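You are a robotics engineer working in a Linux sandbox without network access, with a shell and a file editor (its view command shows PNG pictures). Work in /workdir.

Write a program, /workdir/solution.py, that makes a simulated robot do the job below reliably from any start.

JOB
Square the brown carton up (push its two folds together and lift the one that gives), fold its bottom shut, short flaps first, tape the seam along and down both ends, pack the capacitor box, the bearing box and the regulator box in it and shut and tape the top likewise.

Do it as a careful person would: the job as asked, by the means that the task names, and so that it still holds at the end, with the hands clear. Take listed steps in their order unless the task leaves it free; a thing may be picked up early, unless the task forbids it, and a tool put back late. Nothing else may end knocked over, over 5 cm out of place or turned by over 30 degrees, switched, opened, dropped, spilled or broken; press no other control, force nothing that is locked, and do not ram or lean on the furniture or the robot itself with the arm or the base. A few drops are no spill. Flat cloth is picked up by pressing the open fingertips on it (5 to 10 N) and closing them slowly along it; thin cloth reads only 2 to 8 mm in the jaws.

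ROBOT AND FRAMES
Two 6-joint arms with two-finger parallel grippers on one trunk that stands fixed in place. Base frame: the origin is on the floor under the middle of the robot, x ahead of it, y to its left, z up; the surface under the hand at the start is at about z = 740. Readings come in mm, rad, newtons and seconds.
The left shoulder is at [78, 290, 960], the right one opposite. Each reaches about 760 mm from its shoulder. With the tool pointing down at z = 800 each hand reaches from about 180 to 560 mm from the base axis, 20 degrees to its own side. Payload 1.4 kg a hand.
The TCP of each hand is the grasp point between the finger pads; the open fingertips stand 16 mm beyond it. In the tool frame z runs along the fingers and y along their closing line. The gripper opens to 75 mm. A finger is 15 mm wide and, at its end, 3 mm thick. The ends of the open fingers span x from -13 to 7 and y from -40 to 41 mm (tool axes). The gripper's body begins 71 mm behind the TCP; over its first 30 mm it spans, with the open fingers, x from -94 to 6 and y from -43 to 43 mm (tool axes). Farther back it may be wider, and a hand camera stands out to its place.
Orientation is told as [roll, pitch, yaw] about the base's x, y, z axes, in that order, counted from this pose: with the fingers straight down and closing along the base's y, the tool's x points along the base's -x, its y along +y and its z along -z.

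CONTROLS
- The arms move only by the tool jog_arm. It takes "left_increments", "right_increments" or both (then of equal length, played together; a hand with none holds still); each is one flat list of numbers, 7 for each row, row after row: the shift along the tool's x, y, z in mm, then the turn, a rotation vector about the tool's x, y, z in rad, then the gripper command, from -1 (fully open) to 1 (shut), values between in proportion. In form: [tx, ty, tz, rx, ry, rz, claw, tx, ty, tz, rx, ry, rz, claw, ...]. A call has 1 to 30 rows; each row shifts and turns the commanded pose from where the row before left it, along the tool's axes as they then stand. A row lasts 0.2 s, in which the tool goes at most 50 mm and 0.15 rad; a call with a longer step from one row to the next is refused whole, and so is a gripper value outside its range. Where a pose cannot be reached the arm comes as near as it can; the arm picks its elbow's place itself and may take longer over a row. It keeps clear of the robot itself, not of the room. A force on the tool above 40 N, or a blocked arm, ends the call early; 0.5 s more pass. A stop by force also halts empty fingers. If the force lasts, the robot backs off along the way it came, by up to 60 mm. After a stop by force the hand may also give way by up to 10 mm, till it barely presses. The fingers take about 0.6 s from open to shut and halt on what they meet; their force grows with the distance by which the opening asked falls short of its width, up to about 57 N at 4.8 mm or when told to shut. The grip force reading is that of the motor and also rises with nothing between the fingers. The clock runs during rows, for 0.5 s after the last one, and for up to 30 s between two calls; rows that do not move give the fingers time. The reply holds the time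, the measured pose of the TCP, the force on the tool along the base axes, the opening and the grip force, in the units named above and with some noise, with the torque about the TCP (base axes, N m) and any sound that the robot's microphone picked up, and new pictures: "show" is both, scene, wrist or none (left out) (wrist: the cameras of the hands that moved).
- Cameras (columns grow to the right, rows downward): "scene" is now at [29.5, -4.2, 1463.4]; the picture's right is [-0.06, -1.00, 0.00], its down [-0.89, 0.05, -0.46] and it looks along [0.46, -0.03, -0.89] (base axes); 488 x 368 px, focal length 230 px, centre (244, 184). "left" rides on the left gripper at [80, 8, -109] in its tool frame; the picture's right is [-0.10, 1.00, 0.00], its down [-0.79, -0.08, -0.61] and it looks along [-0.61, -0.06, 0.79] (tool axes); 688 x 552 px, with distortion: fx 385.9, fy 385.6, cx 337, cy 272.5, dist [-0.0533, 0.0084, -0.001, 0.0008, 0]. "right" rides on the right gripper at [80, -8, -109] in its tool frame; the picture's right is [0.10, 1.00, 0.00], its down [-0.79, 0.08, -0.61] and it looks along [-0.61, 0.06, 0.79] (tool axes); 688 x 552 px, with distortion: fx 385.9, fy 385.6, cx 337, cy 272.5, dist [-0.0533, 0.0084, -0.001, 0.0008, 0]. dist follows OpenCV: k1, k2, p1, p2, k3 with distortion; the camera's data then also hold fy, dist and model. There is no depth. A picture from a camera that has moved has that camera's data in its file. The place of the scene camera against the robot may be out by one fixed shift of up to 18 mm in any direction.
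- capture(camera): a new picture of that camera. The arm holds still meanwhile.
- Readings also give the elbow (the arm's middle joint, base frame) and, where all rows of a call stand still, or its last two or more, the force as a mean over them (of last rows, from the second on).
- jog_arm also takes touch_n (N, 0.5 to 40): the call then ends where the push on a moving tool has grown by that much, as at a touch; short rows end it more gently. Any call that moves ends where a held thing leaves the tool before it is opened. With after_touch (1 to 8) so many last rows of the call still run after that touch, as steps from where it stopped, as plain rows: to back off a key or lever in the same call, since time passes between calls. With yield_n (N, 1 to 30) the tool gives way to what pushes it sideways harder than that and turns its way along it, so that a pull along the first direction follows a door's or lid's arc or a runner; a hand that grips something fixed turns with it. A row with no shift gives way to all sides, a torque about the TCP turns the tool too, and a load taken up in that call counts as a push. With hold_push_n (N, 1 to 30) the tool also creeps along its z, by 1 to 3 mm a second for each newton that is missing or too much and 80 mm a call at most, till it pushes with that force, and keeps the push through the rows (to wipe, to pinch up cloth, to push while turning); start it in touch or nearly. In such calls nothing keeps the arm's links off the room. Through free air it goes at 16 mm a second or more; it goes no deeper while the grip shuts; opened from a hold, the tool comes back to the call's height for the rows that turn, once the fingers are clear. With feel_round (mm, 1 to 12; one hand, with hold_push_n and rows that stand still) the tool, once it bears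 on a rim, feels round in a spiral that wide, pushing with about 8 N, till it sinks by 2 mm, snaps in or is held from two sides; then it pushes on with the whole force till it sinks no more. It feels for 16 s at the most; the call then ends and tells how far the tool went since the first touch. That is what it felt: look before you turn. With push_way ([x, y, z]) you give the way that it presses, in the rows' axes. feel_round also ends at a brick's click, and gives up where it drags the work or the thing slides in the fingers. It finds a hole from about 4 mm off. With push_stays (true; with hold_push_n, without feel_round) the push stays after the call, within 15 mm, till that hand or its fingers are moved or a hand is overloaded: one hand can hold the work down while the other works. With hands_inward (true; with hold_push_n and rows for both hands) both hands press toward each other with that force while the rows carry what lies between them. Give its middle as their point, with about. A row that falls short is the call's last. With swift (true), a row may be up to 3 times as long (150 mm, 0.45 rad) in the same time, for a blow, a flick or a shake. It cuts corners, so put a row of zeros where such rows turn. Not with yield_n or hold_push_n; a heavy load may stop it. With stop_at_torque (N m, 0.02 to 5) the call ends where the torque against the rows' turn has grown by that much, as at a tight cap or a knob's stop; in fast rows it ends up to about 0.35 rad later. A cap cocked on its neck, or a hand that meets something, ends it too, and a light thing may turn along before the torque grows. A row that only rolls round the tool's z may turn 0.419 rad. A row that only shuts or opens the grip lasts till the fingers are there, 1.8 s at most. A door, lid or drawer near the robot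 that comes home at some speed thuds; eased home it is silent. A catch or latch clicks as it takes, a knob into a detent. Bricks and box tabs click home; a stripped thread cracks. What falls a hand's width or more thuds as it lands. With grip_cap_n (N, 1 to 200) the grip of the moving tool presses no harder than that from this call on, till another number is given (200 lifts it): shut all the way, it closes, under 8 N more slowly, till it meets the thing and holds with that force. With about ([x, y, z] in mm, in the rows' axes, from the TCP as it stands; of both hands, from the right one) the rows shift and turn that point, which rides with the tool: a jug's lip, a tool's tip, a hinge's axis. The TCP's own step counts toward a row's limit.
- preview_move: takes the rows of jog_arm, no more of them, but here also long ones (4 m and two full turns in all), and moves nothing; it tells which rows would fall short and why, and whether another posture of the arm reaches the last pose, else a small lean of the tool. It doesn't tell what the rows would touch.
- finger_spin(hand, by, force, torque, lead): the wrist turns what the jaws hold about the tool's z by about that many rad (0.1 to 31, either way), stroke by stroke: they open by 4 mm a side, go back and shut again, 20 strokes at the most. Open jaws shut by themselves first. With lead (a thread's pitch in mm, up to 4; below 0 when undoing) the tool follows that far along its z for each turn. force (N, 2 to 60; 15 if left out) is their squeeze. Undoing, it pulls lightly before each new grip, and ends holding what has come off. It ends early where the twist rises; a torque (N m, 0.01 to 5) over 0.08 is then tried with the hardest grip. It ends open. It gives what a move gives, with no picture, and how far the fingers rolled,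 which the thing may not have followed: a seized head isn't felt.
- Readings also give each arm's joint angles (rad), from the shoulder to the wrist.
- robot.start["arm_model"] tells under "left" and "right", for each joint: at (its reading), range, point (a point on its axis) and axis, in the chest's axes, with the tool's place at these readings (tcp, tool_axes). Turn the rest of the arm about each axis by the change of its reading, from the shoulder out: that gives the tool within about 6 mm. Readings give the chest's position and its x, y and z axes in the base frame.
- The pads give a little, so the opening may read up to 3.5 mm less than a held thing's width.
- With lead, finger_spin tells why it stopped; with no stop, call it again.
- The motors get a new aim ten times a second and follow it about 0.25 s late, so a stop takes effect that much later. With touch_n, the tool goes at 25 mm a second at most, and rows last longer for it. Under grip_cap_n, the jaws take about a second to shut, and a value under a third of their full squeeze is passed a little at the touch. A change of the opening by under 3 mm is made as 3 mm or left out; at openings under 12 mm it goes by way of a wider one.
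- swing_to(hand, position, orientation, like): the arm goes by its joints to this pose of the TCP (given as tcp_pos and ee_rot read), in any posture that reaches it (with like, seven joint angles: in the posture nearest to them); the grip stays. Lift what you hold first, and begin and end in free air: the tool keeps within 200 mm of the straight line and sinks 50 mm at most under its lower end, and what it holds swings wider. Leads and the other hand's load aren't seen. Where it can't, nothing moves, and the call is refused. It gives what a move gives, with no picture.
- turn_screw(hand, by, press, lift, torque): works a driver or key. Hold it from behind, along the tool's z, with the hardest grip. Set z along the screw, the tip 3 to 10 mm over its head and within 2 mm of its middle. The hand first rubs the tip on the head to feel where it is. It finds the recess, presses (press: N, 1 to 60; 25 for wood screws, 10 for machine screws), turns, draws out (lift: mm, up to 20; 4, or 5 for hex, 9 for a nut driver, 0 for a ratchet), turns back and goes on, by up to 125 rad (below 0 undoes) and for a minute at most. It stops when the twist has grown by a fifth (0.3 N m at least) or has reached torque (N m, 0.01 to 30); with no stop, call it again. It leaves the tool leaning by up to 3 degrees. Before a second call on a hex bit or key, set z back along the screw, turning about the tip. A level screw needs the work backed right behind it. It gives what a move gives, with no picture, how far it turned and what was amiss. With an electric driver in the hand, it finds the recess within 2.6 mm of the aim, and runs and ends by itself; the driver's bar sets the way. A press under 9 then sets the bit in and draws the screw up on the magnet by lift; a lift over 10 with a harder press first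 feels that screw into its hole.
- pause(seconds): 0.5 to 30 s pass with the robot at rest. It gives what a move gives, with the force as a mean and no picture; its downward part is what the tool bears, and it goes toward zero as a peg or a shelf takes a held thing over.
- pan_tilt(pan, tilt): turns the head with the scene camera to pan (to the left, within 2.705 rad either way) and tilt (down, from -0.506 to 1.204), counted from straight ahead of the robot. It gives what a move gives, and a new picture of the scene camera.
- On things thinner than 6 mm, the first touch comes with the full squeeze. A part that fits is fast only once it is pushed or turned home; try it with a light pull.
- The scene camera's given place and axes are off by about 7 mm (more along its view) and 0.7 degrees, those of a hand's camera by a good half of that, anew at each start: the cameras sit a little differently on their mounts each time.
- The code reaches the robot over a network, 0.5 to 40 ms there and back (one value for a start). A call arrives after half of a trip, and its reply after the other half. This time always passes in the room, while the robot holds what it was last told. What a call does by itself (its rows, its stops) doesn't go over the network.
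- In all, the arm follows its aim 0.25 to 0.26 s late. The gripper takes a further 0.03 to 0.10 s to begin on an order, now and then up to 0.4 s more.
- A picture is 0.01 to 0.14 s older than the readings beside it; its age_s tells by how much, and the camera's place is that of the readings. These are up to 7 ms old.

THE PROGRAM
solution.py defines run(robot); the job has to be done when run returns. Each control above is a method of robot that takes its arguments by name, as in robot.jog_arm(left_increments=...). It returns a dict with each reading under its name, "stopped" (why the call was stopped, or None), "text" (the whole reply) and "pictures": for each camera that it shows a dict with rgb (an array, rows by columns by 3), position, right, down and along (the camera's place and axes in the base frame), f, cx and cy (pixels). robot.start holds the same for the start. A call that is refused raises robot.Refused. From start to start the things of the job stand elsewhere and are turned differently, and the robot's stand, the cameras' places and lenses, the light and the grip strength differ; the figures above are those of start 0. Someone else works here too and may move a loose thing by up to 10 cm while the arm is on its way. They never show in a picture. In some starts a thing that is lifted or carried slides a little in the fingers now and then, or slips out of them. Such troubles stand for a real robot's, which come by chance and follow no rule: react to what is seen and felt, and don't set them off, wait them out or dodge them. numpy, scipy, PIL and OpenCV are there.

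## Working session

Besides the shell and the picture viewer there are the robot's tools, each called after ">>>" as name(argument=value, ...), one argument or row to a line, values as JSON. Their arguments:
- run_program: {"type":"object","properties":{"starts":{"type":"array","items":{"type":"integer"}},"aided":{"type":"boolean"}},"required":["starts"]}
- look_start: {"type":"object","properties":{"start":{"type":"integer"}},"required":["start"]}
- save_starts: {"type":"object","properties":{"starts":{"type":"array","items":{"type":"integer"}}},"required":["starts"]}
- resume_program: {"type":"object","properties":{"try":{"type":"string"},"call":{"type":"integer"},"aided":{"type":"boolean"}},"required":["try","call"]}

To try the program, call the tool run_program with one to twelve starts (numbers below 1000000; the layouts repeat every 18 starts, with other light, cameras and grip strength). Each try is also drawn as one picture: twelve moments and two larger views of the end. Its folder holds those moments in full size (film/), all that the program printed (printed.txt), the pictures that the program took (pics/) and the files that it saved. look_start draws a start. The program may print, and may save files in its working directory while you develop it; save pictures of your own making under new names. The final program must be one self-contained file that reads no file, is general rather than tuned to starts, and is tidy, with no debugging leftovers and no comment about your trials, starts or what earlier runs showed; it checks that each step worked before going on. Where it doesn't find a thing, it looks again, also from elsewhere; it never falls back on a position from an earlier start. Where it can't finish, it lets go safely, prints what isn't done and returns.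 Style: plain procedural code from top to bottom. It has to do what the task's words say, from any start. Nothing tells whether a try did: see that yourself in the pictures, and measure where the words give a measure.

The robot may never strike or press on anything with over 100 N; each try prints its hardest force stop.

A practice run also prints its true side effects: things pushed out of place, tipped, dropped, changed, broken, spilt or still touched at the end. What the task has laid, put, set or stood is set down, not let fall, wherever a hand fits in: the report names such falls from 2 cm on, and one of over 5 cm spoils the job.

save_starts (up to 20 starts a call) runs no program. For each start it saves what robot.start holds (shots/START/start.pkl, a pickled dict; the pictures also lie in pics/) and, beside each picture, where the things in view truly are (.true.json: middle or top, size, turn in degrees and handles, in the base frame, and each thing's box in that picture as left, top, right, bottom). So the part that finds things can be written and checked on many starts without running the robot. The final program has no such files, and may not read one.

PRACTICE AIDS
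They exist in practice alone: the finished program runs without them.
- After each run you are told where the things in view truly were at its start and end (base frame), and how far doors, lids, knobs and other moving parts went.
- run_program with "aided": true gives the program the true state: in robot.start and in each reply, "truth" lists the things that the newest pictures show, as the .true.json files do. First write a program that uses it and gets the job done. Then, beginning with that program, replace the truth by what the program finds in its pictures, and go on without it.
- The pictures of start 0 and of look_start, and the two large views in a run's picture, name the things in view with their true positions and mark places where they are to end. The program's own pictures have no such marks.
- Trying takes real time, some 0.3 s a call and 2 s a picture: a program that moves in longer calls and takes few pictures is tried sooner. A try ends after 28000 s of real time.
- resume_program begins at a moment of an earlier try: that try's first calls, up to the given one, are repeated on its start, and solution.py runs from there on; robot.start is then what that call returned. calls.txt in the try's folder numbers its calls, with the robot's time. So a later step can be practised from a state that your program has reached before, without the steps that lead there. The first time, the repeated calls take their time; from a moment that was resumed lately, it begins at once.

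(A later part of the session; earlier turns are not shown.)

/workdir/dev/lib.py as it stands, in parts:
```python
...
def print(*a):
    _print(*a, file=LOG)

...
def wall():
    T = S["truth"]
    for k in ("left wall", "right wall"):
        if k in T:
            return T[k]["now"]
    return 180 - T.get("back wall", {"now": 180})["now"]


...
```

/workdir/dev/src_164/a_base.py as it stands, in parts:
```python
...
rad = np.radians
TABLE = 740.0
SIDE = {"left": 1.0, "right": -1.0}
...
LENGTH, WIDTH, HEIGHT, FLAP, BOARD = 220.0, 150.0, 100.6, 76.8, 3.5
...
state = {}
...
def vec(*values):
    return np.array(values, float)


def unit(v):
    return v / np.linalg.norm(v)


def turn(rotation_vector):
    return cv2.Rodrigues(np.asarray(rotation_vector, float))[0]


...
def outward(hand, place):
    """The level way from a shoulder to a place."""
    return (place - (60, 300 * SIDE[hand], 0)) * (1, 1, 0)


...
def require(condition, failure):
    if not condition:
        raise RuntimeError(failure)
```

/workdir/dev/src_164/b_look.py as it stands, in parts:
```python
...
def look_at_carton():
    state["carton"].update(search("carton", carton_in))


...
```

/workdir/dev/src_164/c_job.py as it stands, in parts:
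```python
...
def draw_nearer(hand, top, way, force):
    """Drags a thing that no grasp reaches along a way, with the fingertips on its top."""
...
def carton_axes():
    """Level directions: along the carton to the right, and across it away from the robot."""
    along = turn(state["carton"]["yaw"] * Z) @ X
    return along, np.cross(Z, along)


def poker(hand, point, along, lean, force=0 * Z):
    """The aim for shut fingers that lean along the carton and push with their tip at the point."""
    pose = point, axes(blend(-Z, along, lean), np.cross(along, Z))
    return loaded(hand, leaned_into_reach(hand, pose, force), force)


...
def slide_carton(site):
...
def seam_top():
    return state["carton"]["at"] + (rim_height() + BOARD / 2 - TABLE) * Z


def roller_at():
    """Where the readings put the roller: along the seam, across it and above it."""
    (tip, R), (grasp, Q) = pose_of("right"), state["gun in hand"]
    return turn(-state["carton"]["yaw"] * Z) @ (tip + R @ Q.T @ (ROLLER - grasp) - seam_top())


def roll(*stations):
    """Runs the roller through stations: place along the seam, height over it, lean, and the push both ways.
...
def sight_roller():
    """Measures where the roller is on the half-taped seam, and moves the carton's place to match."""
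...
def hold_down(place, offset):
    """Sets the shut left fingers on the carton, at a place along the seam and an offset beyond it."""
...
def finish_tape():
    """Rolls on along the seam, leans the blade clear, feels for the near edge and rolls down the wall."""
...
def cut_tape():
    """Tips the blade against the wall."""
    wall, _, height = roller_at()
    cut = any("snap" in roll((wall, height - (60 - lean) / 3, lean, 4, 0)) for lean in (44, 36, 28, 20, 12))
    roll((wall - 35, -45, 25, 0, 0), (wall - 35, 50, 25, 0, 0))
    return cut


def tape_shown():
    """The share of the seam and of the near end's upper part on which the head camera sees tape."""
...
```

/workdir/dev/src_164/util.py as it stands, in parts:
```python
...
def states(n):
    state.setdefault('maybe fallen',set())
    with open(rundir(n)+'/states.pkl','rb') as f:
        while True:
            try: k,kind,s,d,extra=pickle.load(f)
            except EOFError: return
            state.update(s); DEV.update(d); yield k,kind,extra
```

```bash
cd /workdir/src && cat mk && cat devwrap.py && cat tr && cat rl fl | head -30
```

```text
#!/bin/bash
# ./mk [count] [run call]...
cd /workdir/src
C=${1:-99}; shift; R=""
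while [ -n "$1" ]; do n=${1/./_start}; R="$R('$n',$2),"; shift 2; done
(cat a_base.py b_look.py c_job.py devwrap.py $EXTRA; echo "RESUME=[$R]; COUNT=$C") > ../solution.py
[ -z "$NODRY" ] && python3 dry.py $V


import sys, pickle, time, os, traceback
np.set_printoptions(precision=1, suppress=True, linewidth=200)
DEV = {"n": 0, "truth": {}, "all": {}, "dry": False, "theta": np.pi / 2}
LOG = open("log.txt", "a", buffering=1) if "/runs/" in os.getcwd() else None


def log(*a):
    print(*a, file=LOG)


def take_truth(r):
    if "truth" in r:
        DEV["truth"] = {t["name"].replace("brown carton ", ""): t for t in r["truth"]}
        DEV["all"].update(DEV["truth"])


_ask = ask
def ask(control, **kw):
    r = _ask(control, **kw)
    DEV["n"] += 1
    take_truth(r)
    std = ('tcp_pos', 'ee_rot', '_ft_', 'finger_', 'joint angles', 'elbow', 'chest', 'head', 'time', 'joints allow', 'pictures', 'stops so far', 'mean force')
    extra = [l for l in r["text"].split("\n") if not any(s in l.split(':')[0] for s in std) and l != 'heard: rip']
    if extra and control == "jog_arm":
        log("  ##", DEV["n"], extra)
    if not DEV["dry"]:
        for c, p in (r.get("pictures") or {}).items():
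            cv2.imwrite(f"c{DEV['n']:04d}_{c}.png", p["rgb"][:, :, ::-1])
        dump(control, {c: {k: v for k, v in p.items() if k != 'rgb'} for c, p in (r.get("pictures") or {}).items()})
    return r


def dump(kind, extra):
    keep = {k: v for k, v in state.items() if k != "robot" and (kind == "step" or k not in ("clutter", "bare table"))}
    with open("states.pkl", "ab") as f:
        pickle.dump((DEV["n"], kind, keep, DEV, extra), f)


def true_walls(theta):
    d = vec(np.cos(theta), 0, np.sin(theta)); n = vec(np.sin(theta), 0, -np.cos(theta))
    return {"front": (-75 * d, X, -Z, 110, 50.3), "back": (75 * d, X, Z, 110, 50.3), "left": (-110 * X, d, -n, 75, 46.8), "right": (110 * X, d, n, 75, 46.8)}


def true_carton(T=None):
    T = T or DEV["truth"]
    for k in ("left wall", "right wall", "back wall"):
        if k in T:
            DEV["theta"] = rad(T[k]["now"] if k != "back wall" else 180 - T[k]["now"])
    th = DEV["theta"]
    A, B = [], []
    for k, (m, a, n, hl, hh) in true_walls(th).items():
        t = T.get("brown carton" if k == "front" else k + " wall")
        if t:
            A.append(m + 1.75 * n); B.append(t["centre"])
            if "axis" in t:
                A.append(m + 1.75 * n - 100 * Y); B.append(vec(*t["centre"]) + 100 * vec(*t["axis"]))
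        for e, s in (("top", 1), ("bottom", -1)):
            t = T.get(f"{k} {e} flap")
            if t:
                p = m + 1.75 * n + s * hh * Y
                A.append(p); B.append(t["pivot"])
                A.append(p + 100 * np.cross(s * Y, -n)); B.append(vec(*t["pivot"]) + 100 * vec(*t["axis"]))
                A.append(p + 38.4 * (s * Y * np.cos(rad(t["now"])) - n * np.sin(rad(t["now"])))); B.append(t["centre"])
    if len(A) < 3:
        return None
    A, B = np.array(A), np.array(B, float)
    R = Rotation.align_vectors(B - B.mean(0), A - A.mean(0))[0].as_matrix()
    return B.mean(0) - R @ A.mean(0), R, th


def true_state(T=None):
    cc = true_carton(T)
    if cc is None:
        return {}
    c, C, th = cc
    if C[2, 2] > .7:
        c = c + C @ true_walls(th)["front"][0]
    elif C[2, 2] < -.7:
        c = c + C @ true_walls(th)["back"][0]; th = np.pi - th
    elif C[2, 1] > .7:
        th = np.pi - th
    return dict(at=vec(*c[:2], TABLE), yaw=np.arctan2(C[1, 0], C[0, 0]), skew=th)


def true_gun():
    t = DEV["truth"].get("red tape gun")
    if not t or DEV["dry"]:
        return None
    p, R = pose_of("right"); G = R @ GUN_GRASP[1].T
    a, b = unit(G @ vec(93.5, 17, 0)), unit(vec(*t["centre"]) - t["handles"][0])
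    return vec(*t["centre"]), turn(np.cross(a, b)) @ G


def wrap(name, after):
    f = globals()[name]
    def g(*a, **k):
        r = f(*a, **k)
        if not DEV["dry"] and DEV["truth"]:
            try: after(r, *a, **k)
            except Exception as e: log("  (log failed)", name, repr(e))
        return r
    globals()[name] = g


def _carton(r, view, *st, **k):
    T = true_state()
    if not r or not T: return log("  v carton", DEV["n"], r and "no truth")
    e = np.r_[(r["at"] - T["at"])[:2], np.degrees([r["yaw"] - T["yaw"], r["skew"] - T["skew"]])]
    if np.hypot(*e[:2]) > 12 or abs(e[2]) > 3.5 or abs(e[3]) > 8: log("  v carton", DEV["n"], e.round())


def _box(r, view, name, floor=0):
    t = DEV["truth"].get(name)
    if not r: return log("  v", name, DEV["n"], "unseen")
    if t:
        e = np.r_[(r[0] - t["centre"])[:2], np.degrees(wrapped(r[1] - rad(t["yaw"]), np.pi))]
        DEV["was"] = vec(*t["centre"])
        if np.hypot(*e[:2]) > 14 or abs(e[2]) > 9 or tuple(r[2]) != BOXES[name]: log("  v", name, DEV["n"], "f%.0f" % view["f"], e.round(), r[2])


def _gun(r, view):
    t = DEV["truth"].get("red tape gun")
    if not r: return log("  v gun", DEV["n"], "unseen")
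    if t:
        e = np.r_[r[0] - t["centre"], np.degrees(wrapped(heading(r[1]) - rad(t["yaw"])))]
        if np.linalg.norm(e[:3]) > 18 or abs(e[3]) > 7: log("  v gun", DEV["n"], "f%.0f" % view["f"], e.round(), r[1][2].round(1), t["centre"], t["yaw"], t.get("tilt"))


wrap("carton_in", _carton); wrap("box_in", _box); wrap("gun_in", _gun)


def note(*a):
    if not DEV["dry"] and a and str(a[0])[:2] in ("F ", "sp") and a[0] != "spread":
        return
    if DEV["dry"]:
        return
    T = DEV["truth"]; cc = true_carton(); more = []
    if cc:
        c, C, th = cc
        brief = a and a[0] in ("roll", "offset", "tape")
        more = ["| w=%.0f" % np.degrees(th), " ".join(sorted("".join(w[0] for w in k.split()[1::-1]) + f"={t['now']:.0f}" for k, t in T.items() if "flap" in k and abs(t['now']) > 1.5 and not (C[2, 1] > .7 and 'bottom' in k and abs(t['now'] - 90) < 3))),
                c.round(), "yaw %.0f" % np.degrees(np.arctan2(C[1, 0], C[0, 0]))]
        if abs(C[2]).max() < .9995:
            more += ["tilt", np.degrees(np.arcsin(C[2].clip(-1, 1))).round()]
        for k in BOXES:
            if k in T and np.linalg.norm(T[k]["centre"] - c) < 100 and DEV["step"][:4] in ("pack", "fold", "retu") and a and a[0][0] != "F":
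                more += [k[:3], (C.T @ (T[k]["centre"] - c)).round(), "%.0f/%.0f" % (np.degrees(wrapped(rad(T[k]["yaw"]) - np.arctan2(C[1, 0], C[0, 0]), np.pi)), T[k].get("tilt", 0))]
        if brief:
            more = [c[:2].round()]
        if a and a[0] in ("roll", "sighted"):
            B = np.array([C[:, 0], np.cross(Z, C[:, 0]), Z]); top = c + 52 * Z; g = true_gun()
            p, R = pose_of("right"); G = R @ state["gun in hand"][1].T
            more += ["roller", (B @ (p + G @ (ROLLER - state["gun in hand"][0]) - top)).round(), "lean %.0f" % np.degrees(np.arctan2(G[:, 0] @ B[0], -G[2, 0]))]
            if g:
                more += ["true", (B @ (g[0] + g[1] @ ROLLER - top)).round()]
    if a and a[0] == "held" and T:
        more = [(T[a[1]]["centre"] - DEV["was"]).round()]
    if a and a[0] == "gun held" and T:
        g = true_gun(); more = [(g[1].T @ (pose_of("right")[0] - g[0]) - GUN_GRASP[0]).round()]
    log(" ", DEV["n"], *[round(x, 2) if isinstance(x, float) else x for x in a], *more)


def run(robot):
    begin(robot)
    take_truth(robot.start)
    first = 0
    if RESUME:
        found = []
        for folder, call in RESUME:
            with open(f"/workdir/runs/{folder}/states.pkl", "rb") as f:
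                while True:
                    n, kind, s, d, extra = pickle.load(f) if f.peek(1) else (1e9, 0, 0, 0, 0)
                    if n > call:
                        found.append(best)
                        break
                    if kind == "step":
                        base, name = s, extra
                    best = (abs(s["reading"]["time"] - robot.start["time"]), dict(base, **s), d, name)
        _, s, d, extra = min(found, key=lambda x: x[0])
        state.update(s); DEV.update(d, dry=DEV["dry"])
        first = [st[0] for st in STEPS].index(extra)
    t0 = time.time()
    try:
        for i in range(first, min(len(STEPS), first + COUNT) + 1):
            name = STEPS[i][0] if i < len(STEPS) else "end"
            DEV["step"] = name
            if not DEV["dry"]:
                dump("step", name)
            note("==", name, "t=%.0f real=%.0f" % (state["reading"]["time"], time.time() - t0))
            if i < min(len(STEPS), first + COUNT):
                attempt(*STEPS[i][1:])
    except Exception:
        log(" < ".join(f"{f.name}:{f.lineno}" for f in traceback.extract_tb(sys.exc_info()[2])[:0:-1]), repr(sys.exc_info()[1]))
        note("failed")
#!/usr/bin/env python3
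exec(open('/workdir/src/util.py').read())
a,b=map(int,sys.argv[2].split('-'))
for k,kind,extra in states(sys.argv[1]):
    if a<=k<=b and kind=='jog_arm':
        out=[]
        for h in ({'l':'left','r':'right'}[c] for c in sys.argv[3]):
            p=pose_of(h)[0]; t=true_state(); rel=turn(-t['yaw']*Z)@(p-t['at']) if t else p
            out+=[h[0],p.round(),'rel',rel.round(),'F',np.round(state['reading'][h+'_ft_force']),'g',gap_of(h)]
        note(*out)
#!/bin/bash
../l $1 | grep ' roll ' | awk -v a=${2:-0} -v b=${3:-9999} '$1>=a && $1<=b' | sed 's/heard: //g; s/roll //; s/roller/r/; s/true/t/; s/lean //'
#!/usr/bin/env python3
exec(open('/workdir/src/util.py').read())
a,b=map(int,sys.argv[2].split('-')); h=sys.argv[3]; o='left' if h=='right' else 'right'
for k,kind,extra in states(sys.argv[1]):
    if a<=k<=b and kind=='jog_arm':
        t=true_state(); B=turn(-t['yaw']*Z); p=B@(pose_of(h)[0]-t['at'])-(0,0,rim_height()-TABLE-BOARD); p[0]=LENGTH/2+SIDE[h]*p[0]
        q=B@(pose_of(o)[0]-t['at'])
        fl=" ".join("".join(w[0] for w in n.split()[1::-1]) + f"={x['now']:.0f}" for n,x in DEV['truth'].items() if 'flap' in n and abs(x['now'])>2)
        print(k,'in/across/up',p.round(),'r %.0f a %.0f'%(np.hypot(p[0],p[2]),np.degrees(np.arctan2(p[0],p[2]))),'F',np.round(state['reading'][h+'_ft_force']),'hold',q[:2].round(),'w %.0f yaw %.0f'%tuple(np.degrees([t['skew'],t['yaw']])),fl)
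```

```bash
cd /workdir && cd src && NODRY=1 ./mk 9 && grep -n "note(" c_job.py | sed -n 1,60p | grep -i "roll\|tape\|sight"
```

```text
(no output)
```

>>> run_program(
  starts=[293],
  aided=true,
)

```text
start 293: the program ran to its end; ended at 449 s after 295 calls; force stops 0; side effects: pk gun is still touched; picture: runs/168_start293/film.png
truly, at the start (base frame, mm): brown carton middle [459.0, -12.0, 742.0], turned -102.0 degrees; capacitor box middle [323.0, 314.0, 758.0], turned -18.0 degrees; brown carton inside top [415.0, -3.0, 818.0], turned -102.0 degrees; bearing box middle [309.0, 151.0, 754.0], turned 96.0 degrees; regulator box middle [514.0, 247.0, 762.0], turned 131.0 degrees; brown carton back bottom flap middle [342.0, -141.0, 751.0], turned to 0.0 degrees (shut 90.0, open 0.0); brown carton front bottom flap middle [372.0, 6.0, 742.0], turned to 0.0 degrees (shut 90.0, open 0.0); brown carton left bottom flap middle [383.0, 39.0, 748.0], turned to 0.0 degrees (shut 90.0, open 0.0); brown carton back wall middle [429.0, -159.0, 751.0], turned to 178.0 degrees (shut 90.0, open 0.0); brown carton left wall middle [466.0, 22.0, 748.0], turned to 2.0 degrees (shut 90.0, open 0.0); brown carton back top flap middle [516.0, -177.0, 751.0], turned to 0.0 degrees (shut 90.0, open 0.0); brown carton front top flap middle [546.0, -30.0, 742.0], turned to 0.0 degrees (shut 90.0, open 0.0); brown carton left top flap middle [549.0, 5.0, 748.0], turned to 0.0 degrees (shut 90.0, open 0.0)
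truly, at the end (base frame, mm): brown carton middle [383.0, -330.0, 866.0], turned -50.0 degrees; capacitor box middle [323.0, 314.0, 758.0], turned -18.0 degrees; brown carton inside top [441.0, -281.0, 911.0], turned -50.0 degrees; bearing box middle [392.0, 387.0, 754.0], turned -178.0 degrees; regulator box middle [280.0, 404.0, 762.0], turned -178.0 degrees; red tape gun middle [474.0, -531.0, 932.0], turned 98.0 degrees; brown carton right wall middle [515.0, -369.0, 866.0], turned to 87.5 degrees (shut 90.0, open 0.0); brown carton right bottom flap middle [492.0, -339.0, 907.0], turned to 98.7 degrees (shut 90.0, open 0.0); brown carton front bottom flap middle [412.0, -306.0, 917.0], turned to 90.4 degrees (shut 90.0, open 0.0); brown carton back bottom flap middle [475.0, -261.0, 917.0], turned to 90.5 degrees (shut 90.0, open 0.0); brown carton front top flap middle [383.0, -330.0, 778.0], turned to 0.3 degrees (shut 90.0, open 0.0); brown carton back wall middle [504.0, -237.0, 866.0], turned to 92.5 degrees (shut 90.0, open 0.0); brown carton left bottom flap middle [395.0, -228.0, 909.0], turned to 96.9 degrees (shut 90.0, open 0.0); brown carton left wall middle [372.0, -198.0, 866.0], turned to 87.5 degrees (shut 90.0, open 0.0); brown carton left top flap middle [372.0, -198.0, 782.0], turned to 0.0 degrees (shut 90.0, open 0.0)
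truly, parts that move: brown carton back bottom flap turns from 90 (shut) to 0 (open) degrees: 0 at the start, -5.7 to 90.6 on the way, 90.5 at the end; brown carton front bottom flap turns from 90 (shut) to 0 (open) degrees: 0 at the start, -3.5 to 90.5 on the way, 90.4 at the end; brown carton left bottom flap turns from 90 (shut) to 0 (open) degrees: 0 at the start, 0 to 172 on the way, 96.9 at the end; brown carton back wall turns from 90 (shut) to 0 (open) degrees: 178 at the start, 45 to 178 on the way, 92.5 at the end; brown carton left wall turns from 90 (shut) to 0 (open) degrees: 2 at the start, 2 to 135 on the way, 87.5 at the end; brown carton back top flap turns from 90 (shut) to 0 (open) degrees: 0 at the start, 0 to 7.2 on the way, 0.5 at the end; brown carton front top flap turns from 90 (shut) to 0 (open) degrees: 0 at the start, -0.7 to 2.3 on the way, 0.3 at the end; brown carton left top flap turns from 90 (shut) to 0 (open) degrees: 0 at the start, 0 to 0 on the way, 0 at the end
```

```bash
cd /workdir && cp dev/final_164.py solution.py && cat src/util.py && tail -22 runs/168_start293/log.txt | cut -c1-200
```

```text
import glob,pickle,sys,os
for _f in ('a_base.py',os.environ.get('LOOK','b_look.py'),'c_job.py','devwrap.py'): exec(compile(open('/workdir/src/'+_f).read(),'/workdir/src/'+_f,'exec'))
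def rundir(n):
    a=str(n).split("."); return sorted(glob.glob(f"/workdir/runs/{int(a[0]):03d}_start"+(a[1] if len(a)>1 else "*")))[-1]
def states(n):
    state.setdefault('maybe fallen',set())
    with open(rundir(n)+'/states.pkl','rb') as f:
        while True:
            try: k,kind,s,d,extra=pickle.load(f)
            except EOFError: return
            state.update(s); DEV.update(d); yield k,kind,extra
  271 roll [-148.  -20.   60.    3.    0.] [ -1.   4. -12.]  [ 408. -252.] roller [-135.  -11.   -8.] lean 63 true [-121.   -2.    5.]
  272 roll [-148.  -20.   60.    3.    0.] [ -1.   8. -20.]  [ 408. -252.] roller [-135.   -8.   -8.] lean 64 true [-122.    1.    3.]
  273 roll [-148.  -20.   60.    3.    0.] [ -1.  10. -27.]  [ 408. -252.] roller [-135.   -4.   -9.] lean 65 true [-123.    5.    3.]
  274 roll [-126.  -22.   60.    7.    0.] [ -1.   9. -35.]  [ 419. -257.] roller [-130.    4.  -10.] lean 66 true [-121.   14.    5.]
  275 roll [-126.  -22.   60.    7.    0.] [ -1.   8. -35.]  [ 419. -257.] roller [-129.    5.  -10.] lean 66 true [-122.   14.    3.]
  276 roll [-126.  -22.   60.    7.    0.] [ -1.   7. -35.]  [ 419. -257.] roller [-130.    6.  -10.] lean 66 true [-121.   14.    4.]
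  277 roll [-110.  -35.   60.    7.    0.] [ -1.   6. -35.]  [ 432. -269.] roller [-130.    4.  -11.] lean 69 true [-121.   15.    4.]
  278 roll [-110.  -35.   60.    7.    0.] [ -1.   4. -35.]  [ 432. -269.] roller [-129.    4.  -11.] lean 69 true [-121.   15.    4.]
  279 roll [-110.  -35.   60.    7.    0.] [ -1.   3. -35.]  [ 432. -269.] roller [-129.    4.  -11.] lean 69 true [-121.   15.    4.]
  280 roll [-93. -49.  60.   7.   0.] [ -1.   4. -23.] heard: rip [ 446. -284.] roller [-137.   -2.  -66.] lean 63 true [-125.    7.  -55.]
  281 roll [-93. -49.  60.   7.   0.] [ -1.   5. -12.] heard: rip [ 446. -284.] roller [-138.   -4.  -64.] lean 63 true [-125.    6.  -54.]
  282 roll [-93. -49.  60.   7.   0.] [-1.  6. -8.] heard: rip [ 446. -284.] roller [-138.   -3.  -55.] lean 63 true [-126.    6.  -46.]
  283 roll [-82. -61.  44.   4.   0.] [-1.  2. -7.]  [ 446. -284.] roller [-138.   12.  -62.] lean 44 true [-124.   12.  -62.]
  284 roll [-82. -61.  44.   4.   0.] [-1. -1. -6.]  [ 446. -284.] roller [-139.    9.  -61.] lean 43 true [-125.    8.  -62.]
  ## 285 ['heard: snap']
  285 roll [-82. -63.  36.   4.   0.] [ -1.  -5. -11.] heard: snap [ 446. -284.] roller [-138.   11.  -55.] lean 36 true [-126.    8.  -61.]
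  286 roll [-82. -63.  36.   4.   0.] [ -1.  -8. -16.] heard: snap [ 446. -284.] roller [-139.   11.  -55.] lean 36 true [-128.    8.  -61.]
  287 roll [-82. -63.  36.   4.   0.] [ -1. -12. -21.] heard: snap [ 446. -284.] roller [-140.   11.  -56.] lean 36 true [-128.    9.  -62.]
  288 roll [-117.   50.   25.    0.    0.] [  1. -10. -13.]  [ 443. -282.] roller [-170.    2.   36.] lean 23 true [-157.   -9.   28.]
  289 roll [-117.   50.   25.    0.    0.] [  2.  -8. -10.]  [ 443. -282.] roller [-169.    2.   44.] lean 23 true [-155.   -9.   36.]
  295 tape [31. 31. 30. 31. 32. 31. 31. 31. 31. 30. 37. 31. 27.] [ 444. -284.]
  295 == lay the tape gun down after the bottom t=448 real=436 | w=88 bb=90 bf=90 bl=97 [ 444. -284.  867.] yaw -50
```

```bash
cd /workdir && grep -n " roll \| sighted " runs/168_start293/log.txt | awk '$2>=250 && $2<=271' | cut -d: -f2- | sed 's/heard: //g; s/roll //; s/roller/r/; s/true/t/; s/lean //; s/\.//g; s/  */ /g' | cut -c1-160; grep " sighted" runs/168_start293/log.txt | cut -c1-200; ls -d runs/*/log.txt | cut -d/ -f2 | cut -d_ -f1 | uniq -c | tail -22 | tr '\n' ' '; sed -n 1325,1403p solution.py
```

```text
 252 [ 0 13 4 -1 7] [-2 1 -0] rip [ 409 -252] r [-4 -3 15] 2 t [-7 -4 12]
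 253 [-30 13 9 -1 7] [-2 0 -0] rip [ 409 -252] r [-34 -2 17] 8 t [-36 -7 12]
 254 [-52 13 14 -0 7] [-2 -1 -0] rip [ 409 -252] r [-49 0 20] 13 t [-44 -7 12]
 255 [-58 13 28 0 7] [-2 -3 -0] [ 409 -252] r [-60 1 19] 27 t [-47 -5 12]
 256 [-63 13 41 0 7] [-2 -3 -0] [ 409 -252] r [-68 -3 15] 39 t [-50 -5 12]
 257 [-68 13 54 0 7] [-2 -2 -0] [ 409 -252] r [-72 -6 9] 51 t [-54 -3 12]
 258 sighted r [-65 -11] [-76 -2] | w=87 bb=90 bf=90 bl=97 [ 409 -252 866] yaw -55 roller [-72 -6 9] 51 t [-54 -3 12]
 259 [-73 9 54 0 7] [-2 -0 -0] rip [ 409 -252] r [-79 -6 8] 53 t [-60 -2 13]
 260 [-81 9 54 0 7] [-2 2 -0] [ 409 -252] r [-85 -5 7] 54 t [-66 -3 12]
 261 [-89 9 54 0 7] [-2 3 -0] [ 409 -252] r [-94 -3 7] 53 t [-75 -1 13]
 262 [-97 9 54 0 7] [-2 3 -0] rip [ 409 -252] r [-104 -1 6] 53 t [-84 0 13]
 263 [-105 9 54 0 7] [-2 3 -0] [ 409 -252] r [-114 1 6] 52 t [-92 5 13]
 264 [-113 9 54 0 7] [-2 2 -0] rip [ 409 -252] r [-121 1 5] 53 t [-100 6 12]
 265 [-121 9 54 0 7] [-2 2 -0] [ 409 -252] r [-131 2 5] 53 t [-110 5 12]
 266 [-129 9 54 0 7] [-2 1 -0] [ 409 -252] r [-156 5 -15] 49 t [-135 9 -9]
 267 [-148 -20 60 0 0] [-1 0 -3] [ 409 -252] r [-157 1 -15] 59 t [-139 10 -5]
 271 [-148 -20 60 3 0] [ -1 4 -12] [ 408 -252] r [-135 -11 -8] 63 t [-121 -2 5]
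  235 sighted 0.58 | w=87 bb=90 bf=90 bl=97 [ 409. -253.  867.] yaw -55 roller [155. -10.   9.] lean -9 true [146.  -5.  13.]
  258 sighted roller [-65. -11.] [-76.  -2.] | w=87 bb=90 bf=90 bl=97 [ 409. -252.  866.] yaw -55 roller [-72.  -6.   9.] lean 51 true [-54.  -3.  12.]
      1 123      12 124       2 126       1 128       1 129       1 130       6 134       4 135       3 137       2 138       1 142       1 143       1 144       1 145       1 146       1 147       1 148       1 149       1 150       1 151       3 152       1 168     raise RuntimeError("the tape gun does not come to its place")


def carrying_gun(pose, force=0 * Z):
    """The aim that holds the gun at the hand's pose and presses its roller with a force."""
    G = pose[1] @ state["gun in hand"][1].T
    origin = pose[0] - G @ state["gun in hand"][0]
    moment = np.cross(G @ (ROLLER - GUN_BALANCE), force) / 1000
    return loaded("right", pose, GUN_WEIGHT * Z + force, origin + G @ GUN_BALANCE, moment)


def gun_aim(roller, along, lean, force=0 * Z):
    """The aim for the gun upright on its roller, with its handle leaning against the carton's direction."""
    down = blend(-Z, along, lean)
    G = axes(np.cross(down, blend(along, Z, lean)), down)
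    tip, R = state["gun in hand"]
    return carrying_gun((roller + G @ (tip - ROLLER), G @ R), force)


def gun_waiting(height=45):
    return gun_aim(vec(450, -485, TABLE + height), turn(rad(-70) * Z) @ X, 0)


def gun_spheres(pose):
    spheres = np.array([(*GUN_HUB + 30 * blend(X, Y, angle), 30) for angle in range(0, 360, 45)]
                       + [(x, y, z, 13) for x, y in ((141, -50), (125, -24)) for z in (-17, 17)])
    return np.c_[pose[0] + (spheres[:, :3] - state["gun in hand"][0]) @ GUN_GRASP[1] @ pose[1].T, spheres[:, 3]]


def gun_detour(aim, way, margin):
    """The aim, raised off the table and shifted one way till the gun passes the carton, and whether it then does."""
    carton, spheres = state["carton"], gun_spheres(shifted(aim, -40 * Z))
    bulk = LENGTH + 10, WIDTH + 10, rim_height() - TABLE + FLAP * np.cos(rad(min(carton["flaps"].values())))
    detour = max(TABLE + 30 - (spheres[:, 2] - spheres[:, 3]).min(), 0) * Z
    while clearance(spheres + (*detour, 0), carton["at"], carton["yaw"], bulk) < 35:
        if not reachable("right", shifted(aim, detour + 10 * way), margin):
            return shifted(aim, detour), False
        detour += 10 * way
    return shifted(aim, detour), True


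def gun_rising(pose):
    """Aims that turn the gun from lying to upright: low over the table and round the carton, or else over it."""
    first, last = carrying_gun(shifted(pose, 50 * Z)), gun_waiting()
    postures = np.linspace(solve_arm("right", first)[0], solve_arm("right", last)[0], 11)[1:-1]
    for way, margin in ((blend(X, -Y, 50), 0.15), (Z, -0.1)):
        aims, passes = zip(*(gun_detour(arm_chain("right", q)[-1], way, margin) for q in postures))
        if all(passes):
            break
    return [first, *aims, last]


def take_gun():
    if "right" in state["holding"]:
        return
    bring_gun(GUN_REST)
    pose = gun_grasp(state["gun"][0], heading(state["gun"][1]))
    move({"right": route("right", shifted(pose, 100 * Z)) + [shifted(pose, 70 * Z)]}, opening=60)
    pose = shifted(pose, gun_offset())
    move({"right": [shifted(pose, 55 * Z), pose]}, step=20)
    settle("right", pose)
    take_hold("right", "tape gun's handle", 23)
    state["gun in hand"] = GUN_GRASP
    move({"right": [carrying_gun(shifted(pose, 10 * Z))] + gun_rising(pose)}, step=30)


def rest_gun():
    if "right" in state["holding"]:
        pose = gun_grasp(*GUN_REST)
        state["gun in hand"] = state["gun in hand"][0], GUN_GRASP[1]
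        move({"right": gun_rising(pose)[::-1]}, step=30)
        move({"right": [carrying_gun(shifted(pose, 20 * Z)), pose]}, step=12)
        grip("right", 60)
        del state["gun in hand"]
        move({"right": [shifted(pose, 100 * Z)]})
        step_aside("right")
    bring_gun(GUN_REST)
```

```bash
cd /workdir && cat > dev/landing.py <<'E'
import re,glob,sys
import numpy as np
def nums(s): return [float(x) for x in re.findall(r'-?\d+\.?\d*',s)]
for pat in sys.argv[1:]:
  for f in sorted(glob.glob(f'runs/{pat}_start*/log.txt')):
    rows=[]
    for l in open(f):
        m=re.match(r'\s*(\d+) roll \[(.*?)\] \[(.*?)\](.*?)\[(.*?)\] roller \[(.*?)\] lean (-?\d+) true \[(.*?)\]',l)
        if m: rows.append((int(m[1]),nums(m[2]),nums(m[3]),m[4],nums(m[5]),nums(m[6]),int(m[7]),nums(m[8])))
    for i,r in enumerate(rows):
        if r[1][2]==60 and rows[i-1][1][2]==54:
            j=i
            while j<len(rows) and rows[j][1][2]==60: j+=1
            w=rows[i:j]; top=[x for x in rows[max(0,i-16):i] if x[1][2]==54 and x[7][2]>9]
            if not top: continue
            free=[x for x in w if x[1][3]==0]; p3=[x for x in w if 0<x[1][3]<5]; p7=[x for x in w if x[1][3]>=5]
            if not p3 or not p7: continue
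            s=lambda xs:' '.join('%d/%d'%(x[5][2]-top[0][5][2],x[7][2]) for x in xs)
            print(f.split('/')[1].replace('_start','.'),'edge %d'%(top[-1][5][2]-top[0][5][2]),'| free',s(free),'x%d'%free[-1][7][0],'| 3N',s(p3),'x%d'%p3[-1][7][0],'| 7N',s(p7),'| moved %d'%np.hypot(*np.subtract(w[-1][4],w[0][4])))
E
python3 dev/landing.py 124 12[689] 13? 14? 15? 168
```

```text
124.117 edge 1 | free -20/-12 -26/-16 x-126 | 3N -26/-17 x-124 | 7N -26/-20 -42/-35 -59/-53 | moved 0
124.117 edge -2 | free -25/-16 -27/-19 x-134 | 3N -24/-16 x-126 | 7N -31/-25 -43/-36 -60/-52 | moved 1
124.119 edge 1 | free -22/-14 -26/-18 x-138 | 3N -22/-14 -26/-18 x-125 | 7N -35/-28 -47/-40 -57/-50 | moved 0
124.119 edge 0 | free -28/-16 -29/-17 x-128 | 3N -29/-17 x-126 | 7N -30/-20 -44/-34 -59/-47 | moved 0
124.124 edge 2 | free -25/-16 x-139 | 3N -21/-14 -25/-18 x-125 | 7N -33/-27 -45/-38 -60/-54 | moved 12
124.124 edge 1 | free -25/-17 -26/-17 x-135 | 3N -24/-17 x-126 | 7N -30/-25 -48/-41 -57/-49 | moved 6
124.127 edge -4 | free -26/-8 -29/-12 x-143 | 3N -21/-1 -24/-5 -28/-8 x-125 | 7N -36/-19 -46/-30 -58/-43 | moved 21
124.127 edge -4 | free -26/-10 -29/-12 x-131 | 3N -26/-8 x-125 | 7N -27/-9 -43/-26 -59/-41 | moved 8
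124.136 edge 1 | free -28/-17 x-140 | 3N -23/-16 -26/-18 x-126 | 7N -31/-25 -45/-36 -61/-54 | moved 12
124.136 edge -3 | free -26/-17 -28/-18 x-133 | 3N -25/-17 x-126 | 7N -31/-24 -45/-37 -59/-52 | moved 0
124.137 edge 2 | free -25/-16 x-141 | 3N -18/-11 -24/-19 x-127 | 7N -35/-31 -46/-40 -59/-53 | moved 0
124.137 edge 1 | free -26/-19 -27/-19 x-136 | 3N -23/-15 -28/-21 x-127 | 7N -34/-27 -44/-37 -58/-51 | moved 0
124.138 edge 2 | free -26/-16 x-141 | 3N -18/-8 -25/-14 x-126 | 7N -35/-22 -44/-29 -59/-45 | moved 18
124.138 edge -1 | free -25/-16 -26/-16 x-146 | 3N -16/-9 -25/-16 x-125 | 7N -38/-28 -37/-28 -36/-26 -40/-28 -55/-43 | moved 18
124.139 edge -1 | free -24/-11 x-132 | 3N -24/-10 x-126 | 7N -29/-16 -44/-31 -58/-45 | moved 3
124.139 edge -2 | free -29/-16 -28/-14 x-146 | 3N -20/-6 -27/-13 x-126 | 7N -35/-23 -45/-32 -57/-44 | moved 1
124.140 edge -2 | free -24/-12 -29/-18 x-138 | 3N -24/-11 x-127 | 7N -28/-17 -41/-29 -57/-46 | moved 8
124.140 edge -3 | free -32/-18 x-141 | 3N -19/-5 -26/-11 x-125 | 7N -36/-22 -46/-31 -59/-44 | moved 1
124.141 edge -3 | free -24/-10 -28/-15 x-140 | 3N -23/-9 -26/-12 x-127 | 7N -33/-20 -44/-31 -58/-46 | moved 7
124.141 edge -3 | free -24/-9 -27/-12 x-133 | 3N -24/-9 x-125 | 7N -31/-16 -45/-30 -58/-44 | moved 1
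124.142 edge 1 | free -25/-17 x-144 | 3N -16/-10 -25/-18 x-127 | 7N -36/-29 -49/-42 -58/-52 | moved 11
124.142 edge 1 | free -30/-20 x-135 | 3N -22/-13 -24/-15 x-125 | 7N -31/-24 -46/-38 -58/-51 | moved 7
124.143 edge 1 | free -23/-15 -26/-18 x-134 | 3N -24/-17 x-126 | 7N -30/-23 -44/-36 -58/-51 | moved 4
124.143 edge 0 | free -25/-14 x-129 | 3N -26/-16 x-127 | 7N -30/-21 -45/-35 -59/-50 | moved 0
126.146 edge 2 | free -24/-20 x-141 | 3N -19/-15 -26/-22 x-126 | 7N -34/-32 -48/-44 -58/-54 | moved 5
126.146 edge 0 | free -25/-20 -28/-21 x-134 | 3N -25/-20 x-126 | 7N -29/-23 -48/-43 -60/-54 | moved 5
126.149 edge -6 | free -26/-5 x-135 | 3N -19/4 -19/5 -19/5 x-121 | 7N -21/3 -22/4 -22/4 -23/3 -23/3 -23/3 -76/-55 -75/-55 -64/-46 | moved 51
126.149 edge -5 | free -30/-11 x-136 | 3N -18/6 -18/5 -31/-9 x-125 | 7N -38/-17 -36/-15 -32/-10 -40/-18 -58/-36 | moved 7
135.139 edge -1 | free -25/-12 x-144 | 3N -20/-7 -24/-11 -28/-15 x-126 | 7N -38/-27 -36/-24 -34/-22 -39/-27 -57/-45 | moved 1
135.142 edge 2 | free -26/-17 x-144 | 3N -15/-7 -24/-17 x-127 | 7N -36/-30 -35/-30 -44/-38 -57/-52 | moved 10
135.143 edge 1 | free -27/-18 x-136 | 3N -21/-12 -26/-18 x-126 | 7N -34/-25 -45/-36 -59/-50 | moved 0
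135.146 edge 2 | free -27/-22 x-147 | 3N -18/-16 -24/-19 -28/-22 x-125 | 7N -39/-36 -37/-36 -35/-33 -41/-39 -56/-54 | moved 3
137.137 edge 1 | free -25/-16 -28/-19 x-130 | 3N -25/-17 x-125 | 7N -30/-24 -45/-39 -58/-52 | moved 0
137.186 edge 0 | free -26/-16 x-147 | 3N -19/-9 -24/-15 -27/-18 x-126 | 7N -39/-32 -37/-29 -36/-27 -40/-30 -56/-48 | moved 2
138.191 edge 1 | free -27/-17 x-141 | 3N -19/-11 -24/-15 x-127 | 7N -40/-32 -38/-30 -34/-26 -37/-28 -43/-35 -58/-49 | moved 1
138.220007 edge 1 | free -24/-15 -27/-19 x-133 | 3N -25/-18 x-126 | 7N -32/-27 -46/-39 -59/-52 | moved 1
152.199 edge -3 | free -26/-14 x-131 | 3N -28/-15 x-126 | 7N -29/-14 -39/-27 -59/-47 | moved 23
152.199 edge -3 | free -27/-13 x-132 | 3N -25/-10 x-126 | 7N -26/-10 -43/-27 -59/-42 | moved 10
152.204 edge 1 | free -22/-12 -27/-17 x-133 | 3N -24/-16 x-126 | 7N -29/-23 -45/-37 -58/-50 | moved 1
152.204 edge -3 | free -23/-13 -28/-18 x-137 | 3N -25/-13 x-125 | 7N -31/-22 -46/-36 -59/-50 | moved 2
152.206 edge 1 | free -24/-16 x-138 | 3N -19/-12 -26/-20 x-126 | 7N -32/-26 -48/-43 -57/-51 | moved 8
152.206 edge 0 | free -29/-21 -30/-21 x-128 | 3N -27/-21 x-127 | 7N -28/-23 -44/-40 -60/-53 | moved 1
168.293 edge -4 | free -24/-5 x-139 | 3N -17/5 -17/3 -18/3 x-123 | 7N -19/5 -19/3 -19/4 -20/4 -20/4 -20/4 -75/-55 -73/-54 -64/-46 | moved 48
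```

```bash
cd /workdir && cat > dev/landing2.py <<'E'
import re,glob,sys
import numpy as np
np.set_printoptions(precision=1,suppress=True,linewidth=200)
def nums(s): return [float(x) for x in re.findall(r'-?\d+\.?\d*',s)]
D=[]
for pat in sys.argv[1:]:
  for f in sorted(glob.glob(f'runs/{pat}_start*/log.txt')):
    rows=[]
    for l in open(f):
        m=re.match(r'\s*(\d+) roll \[(.*?)\] \[(.*?)\](.*?)\[(.*?)\] roller \[(.*?)\] lean (-?\d+) true \[(.*?)\]',l)
        if m: rows.append((int(m[1]),nums(m[2]),nums(m[3]),m[4],nums(m[5]),nums(m[6]),int(m[7]),nums(m[8])))
    for i,r in enumerate(rows):
        if r[1][2]==60 and rows[i-1][1][2]==54:
            j=i
            while j<len(rows) and rows[j][1][2]==60: j+=1
            w=rows[i:j]; st=[x for x in rows[max(0,i-16):i] if x[1][2]==54]
            top=[x for x in st if x[1][0]!=st[-1][1][0]]
            free=[x for x in w if x[1][3]==0]; p3=[x for x in w if 0<x[1][3]<5]
            if len(top)<3 or not p3: continue
            touch=free[-1][5][0]+(-125.5-free[-1][7][0])   # reading at which the unloaded roller would touch
            lv=np.median([x[5][2] for x in top[-3:]])
            D.append([touch-top[-1][5][0],touch-st[-1][5][0],touch-(top[-1][5][0]+st[-1][5][0])/2,-125.5-free[-1][7][0],p3[0][7][2]-free[-1][7][2],free[-1][7][2]-free[-1][5][2]+lv,free[-1][7][2]-free[-1][5][2]+st[0][5][2],w[-1][7][2]-w[-1][5][2]+lv,len(top)])
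D=np.array(D)
for n,c in zip(('touch-lasttop','touch-drop','touch-mean','gap','rise','offset(edge)','offset(start)','offset end(edge)','steps'),D.T): print(n,'mean %.1f sd %.1f min %.1f max %.1f'%(c.mean(),c.std(),c.min(),c.max()))
print(np.polyfit(D[:,3],D[:,4],1),len(D))
E
python3 dev/landing2.py 11? 12[0-46-9] 13? 14? 15? 168
```

```text
touch-lasttop mean -15.5 sd 4.6 min -24.5 max 0.5
touch-drop mean 10.0 sd 4.9 min 0.5 max 24.5
touch-mean mean -2.8 sd 4.3 min -11.5 max 12.5
gap mean 11.7 sd 5.0 min 0.5 max 23.5
rise mean 4.7 sd 3.8 min -2.0 max 17.0
offset(edge) mean 10.9 sd 2.0 min 6.0 max 15.0
offset(start) mean 11.4 sd 3.5 min 4.0 max 21.0
offset end(edge) mean 10.2 sd 3.3 min 4.0 max 19.0
steps mean 5.3 sd 1.4 min 3.0 max 9.0
[ 0.5 -0.9] 90
```

```bash
cd /workdir/src && grep -n -A26 "^def finish_tape" c_job.py && grep "==" ../runs/168_start293/log.txt | cut -c1-70 && sed -n 1036,1072p ../dev/final_164.py && sed -n 816,832p ../dev/final_164.py
```

```text
817:def finish_tape():
818-    """Rolls on along the seam, leans the blade clear, feels for the near edge and rolls down the wall."""
819-    level, heard = roller_at()[2] + 3, ""
820-    for place, lean, pull in ((0, 4, -1), (-30, 9, -1), (-52, 14, -0.5), (-58, 28, 0), (-63, 41, 0), (-68, 54, 0)):
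821-        heard += roll((place, level, lean, pull, 7))
822-    sight_roller()
823-
824-    # The gun veers away from the robot at the wall. After a run that left a gap, the allowance for that is varied.
825-    state["carton"]["at"] = state["carton"]["at"] - (5, 13, -3)[state["faulty runs"] % 3] * carton_axes()[1]
826-    start, _, level = roller_at()
827-    for place in np.arange(start - 8, -170, -8):
828-        heard += roll((place, level, 54, 0, 7))
829-        if roller_at()[2] < level - 11:
830-            break
831-    wall = roller_at()[0] + 3
832-    require(-175 < wall < -95, "the near end wall was missed")
833-    heard += roll((wall - 2, level - 16, 57, 0, 0), (wall - 2, level - 29, 60, 0, 0))
834-    hold_down(-40, 12)
835-    for depth, push in ((29, 3), (31, 7), (44, 7)):
836-        heard += roll((roller_at()[0] + 2, level - depth, 60, push, 0))
837-    roll((roller_at()[0] + 2, level - 58, 60, 7, 0))
838-    return heard
839-
840-
841-def cut_tape():
842-    """Tips the blade against the wall."""
843-    wall, _, height = roller_at()
  0 == find the things t=0 real=0 | w=2  [444. -86. 746.] yaw -102
  14 == clear the work place t=15 real=11 | w=2  [444. -85. 746.] yaw 
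  37 == square the carton up t=47 real=32 | w=2  [444. -85. 746.] yaw 
  54 == stand the carton bottom up t=83 real=57 | w=72  [442. -61. 815
  65 == fold the short flaps of the bottom t=104 real=71 | w=70  [ 374
  158 == take the tape gun for the bottom t=222 real=184 | w=87 bl=97 
  175 == fold the far long flap of the bottom t=253 real=207 | w=87 bl
  186 == fold the near long flap of the bottom t=279 real=254 | w=87 b
  197 == tape the bottom t=304 real=292 | w=87 bb=43 bf=46 bl=97 br=99
  295 == lay the tape gun down after the bottom t=448 real=436 | w=88 


def lead_carton(path, step, twist=0.0):
    """Takes the carton between two fingertips on its end walls and leads their midpoint along (place, direction)s."""
    def station(middle, yaw, force, spare=0, rise=0):
        along, aims = turn(yaw * Z) @ X, {}
        for hand, side in SIDE.items():
            tip = middle - side * (LENGTH / 2 + BOARD + spare) * along + rise * Z
            aims[hand] = poker(hand, tip, turn(side * twist * Z) @ along, side * 38, side * force * along)
        return aims

    first, last = path[0], path[-1]
    over, beside = station(*first, 0, 45, 90), station(*first, 0, 25)
    move({hand: route(hand, over[hand], beside[hand]) for hand in SIDE}, opening=0)
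    confirm_carton()
    move(together(station(*first, 0), station(*first, 8)), step=10)
    move(together(*(station(*numbers, 8) for numbers in path), station(*last, 0), station(*last, 0, 25)),
         step=step, spin=0.1)
    move({hand: route(hand, station(*last, 0, 45, 90)[hand], aside(hand)) for hand in SIDE})


def slide_carton(site):
    look_at_carton()
    at, yaw = state["carton"]["at"], state["carton"]["yaw"]
    lead_carton([(at + way * (site["at"] - at) + (rim_height() - TABLE - 35) * Z, yaw + way * (site["yaw"] - yaw))
                 for way in np.linspace(0, 1, 5)], 20)
    look_at_carton()
    require(carton_near(site, 25), "the carton did not come along")


def carton_near(site, limit):
    carton = state["carton"]
    return np.linalg.norm(carton["at"] - site["at"]) < limit and abs(carton["yaw"] - site["yaw"]) < limit / 150


# ---------------------------------------------------------------- flaps

def clear_above(hand, pose, height):
    """The pose raised by a height, or over the flaps where it is in or next to the standing carton."""
    return above(hand, pose, max(height, TABLE + 230 - pose[0][2]) if at_carton(pose[0], 200) else height)


def draw_nearer(hand, top, way, force):
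    """Drags a thing that no grasp reaches along a way, with the fingertips on its top."""
    out = unit(outward(hand, top))
    pose = leaned_into_reach(hand, (top + 5 * out, axes(-Z, -out)), -force * Z)
    move({hand: route(hand, above(hand, pose, 50))}, opening=15)
    move({hand: [loaded(hand, pose, -force * Z), loaded(hand, shifted(pose, way), force * (0.4 * unit(way) - Z)),
                 shifted(pose, way + 60 * Z)]}, step=15)
    step_aside(hand)


def take_box(name):
    """Picks a box up with the left hand and notes the grasp in the box's own frame."""
```

```bash
cd /workdir/src && python3 - <<'E'
s=open('c_job.py').read()
old=s[s.index("def finish_tape():"):s.index("def cut_tape():")]
new='''def finish_tape():
    """Rolls on along the seam, leans the blade clear, feels for the near edge and rolls down the wall."""
    level, heard = roller_at()[2] + 3, ""
    for place, lean, pull in ((0, 4, -1), (-30, 9, -1), (-52, 14, -0.5), (-58, 28, 0), (-63, 41, 0), (-68, 54, 0)):
        heard += roll((place, level, lean, pull, 7))
    sight_roller()

    # The gun veers away from the robot at the wall. After a run that left a gap, the allowance for that is varied.
    state["carton"]["at"] = state["carton"]["at"] - (5, 13, -3)[state["faulty runs"] % 3] * carton_axes()[1]
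    levels = [roller_at()[2]]
    for place in np.arange(roller_at()[0] - 8, -170, -8):
        heard += roll((place, levels[0], 54, 0, 7))
        if roller_at()[2] < levels[0] - 11:
            break
        levels.append(roller_at()[2])
    require(-178 < roller_at()[0] < -98, "the near end wall was missed")
    return heard + roll_down_wall(roller_at()[0] + 1, np.median(levels[-3:]))


def roll_down_wall(beside, level):
    heard = roll((beside, level - 16, 57, 0, 0), (beside, level - 31, 60, 0, 0))
    hold_down(-40, 12)

    # A roller that comes in too high lodges on the wall's top edge. It then backs off and comes in lower.
    steering = state["steering"]
    for depth in (31, 39, 47):
        heard += roll((roller_at()[0] + 2, level - depth, 60, 3, 0))
        landed = roller_at()[2] < level - 21
        if landed:
            break
        state["steering"] = steering
        heard += roll((roller_at()[0] - 12, level - depth - 8, 60, 0, 0))
    require(landed, "the roller does not come down the near end wall")
    for depth in (33, 44):
        heard += roll((roller_at()[0] + 2, level - depth, 60, 7, 0))
    roll((roller_at()[0] + 2, level - 58, 60, 7, 0))
    return heard


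'''
s=s.replace(old,new)
s=s.replace('''def slide_carton(site):
    look_at_carton()
    at, yaw''','''def slide_carton(site):
    look_at_carton()
    ends = {hand: seam_top() - side * LENGTH / 2 * carton_axes()[0] for hand, side in SIDE.items()}
    if max(np.linalg.norm(outward(hand, end)) for hand, end in ends.items()) > 570 and tape_shown() > 0.5:
        draw_nearer("right", seam_top(), 120 * unit(site["at"] - state["carton"]["at"]), 5)
        look_at_carton()
    at, yaw''')
open('c_job.py','w').write(s)
E
grep -n "draw_nearer(" c_job.py; cat > /tmp/reach.py <<'E'
exec(open('/workdir/src/util.py').read())
for k,kind,extra in states('168'): pass
import itertools
for h in (TABLE+177-35,TABLE+100-35):
  ok=[];bad=[]
  for x,y,yaw in itertools.product(range(400,640,30),range(-400,100,50),(-100,-80,-55,-30)):
    mid=vec(x,y,h); al=turn(rad(yaw)*Z)@X
    d=max(np.linalg.norm(outward(hand,mid-side*110*al)) for hand,side in SIDE.items())
    try:
        for hand,side in SIDE.items():
            for f,sp,rise in ((0,45,90),(0,25,0),(8,0,0)):
                poker(hand,mid-side*(113.5+sp)*al+rise*Z,al,side*38,side*f*al)
        ok.append(d)
    except RuntimeError: bad.append((round(d),x,y,yaw))
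  print(h,np.percentile(ok,[50,90,97,100]),sorted(bad)[:8])
E
python3 /tmp/reach.py; NODRY=1 ./mk 2 168.293 295
```

```text
50:def draw_nearer(hand, top, way, force):
65:            draw_nearer("left", place + size * Z, -90 * unit(outward("left", place)), 3)
294:        draw_nearer("right", seam_top(), 120 * unit(site["at"] - state["carton"]["at"]), 5)
540:        draw_nearer("right", hub + (hub[2] - TABLE) * Z, way * min(90 / np.linalg.norm(way), 1), 10)
882.0 [567.7 691.1 723.5 756.2] [(560, 490, -50, -30), (563, 520, -150, -30), (574, 520, -100, -30), (575, 520, -200, -30), (580, 490, 0, -30), (586, 580, -150, -55), (589, 520, -50, -30), (593, 550, -150, -30)]
805.0 [575.4 691.1 724.  756.2] [(593, 550, -150, -30), (595, 550, -200, -30), (603, 550, -100, -30), (607, 520, 0, -30), (616, 610, -150, -55), (617, 550, -50, -30), (617, 580, -200, -30), (623, 580, -150, -30)]
```

```bash
cd /workdir/src && sed -i 's/d=max(np.linalg.norm(outward(hand,mid-side\*110\*al)) for hand,side in SIDE.items())/d=np.linalg.norm(outward("right",mid+110*al))/' /tmp/reach.py && python3 /tmp/reach.py && ./sub c_job.py <<'E'
    ends = {hand: seam_top() - side * LENGTH / 2 * carton_axes()[0] for hand, side in SIDE.items()}
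    if max(np.linalg.norm(outward(hand, end)) for hand, end in ends.items()) > 570 and tape_shown() > 0.5:
===>
    far_end = seam_top() + LENGTH / 2 * carton_axes()[0]
    if np.linalg.norm(outward("right", far_end)) > 550 and tape_shown() > 0.5:
E
NODRY=1 ./mk 2 168.293 295
```

```text
882.0 [479.2 556.2 582.8 618.3] [(448, 400, -350, -30), (462, 400, -400, -30), (488, 520, -400, -100), (515, 550, -400, -100), (525, 580, -350, -100), (536, 490, -350, -30), (542, 580, -400, -100), (542, 610, -300, -100)]
805.0 [487.3 570.6 592.  638.4] [(448, 400, -350, -30), (462, 400, -400, -30), (488, 520, -400, -100), (497, 550, -350, -100), (515, 550, -400, -100), (525, 580, -350, -100), (542, 580, -400, -100), (542, 610, -300, -100)]
```

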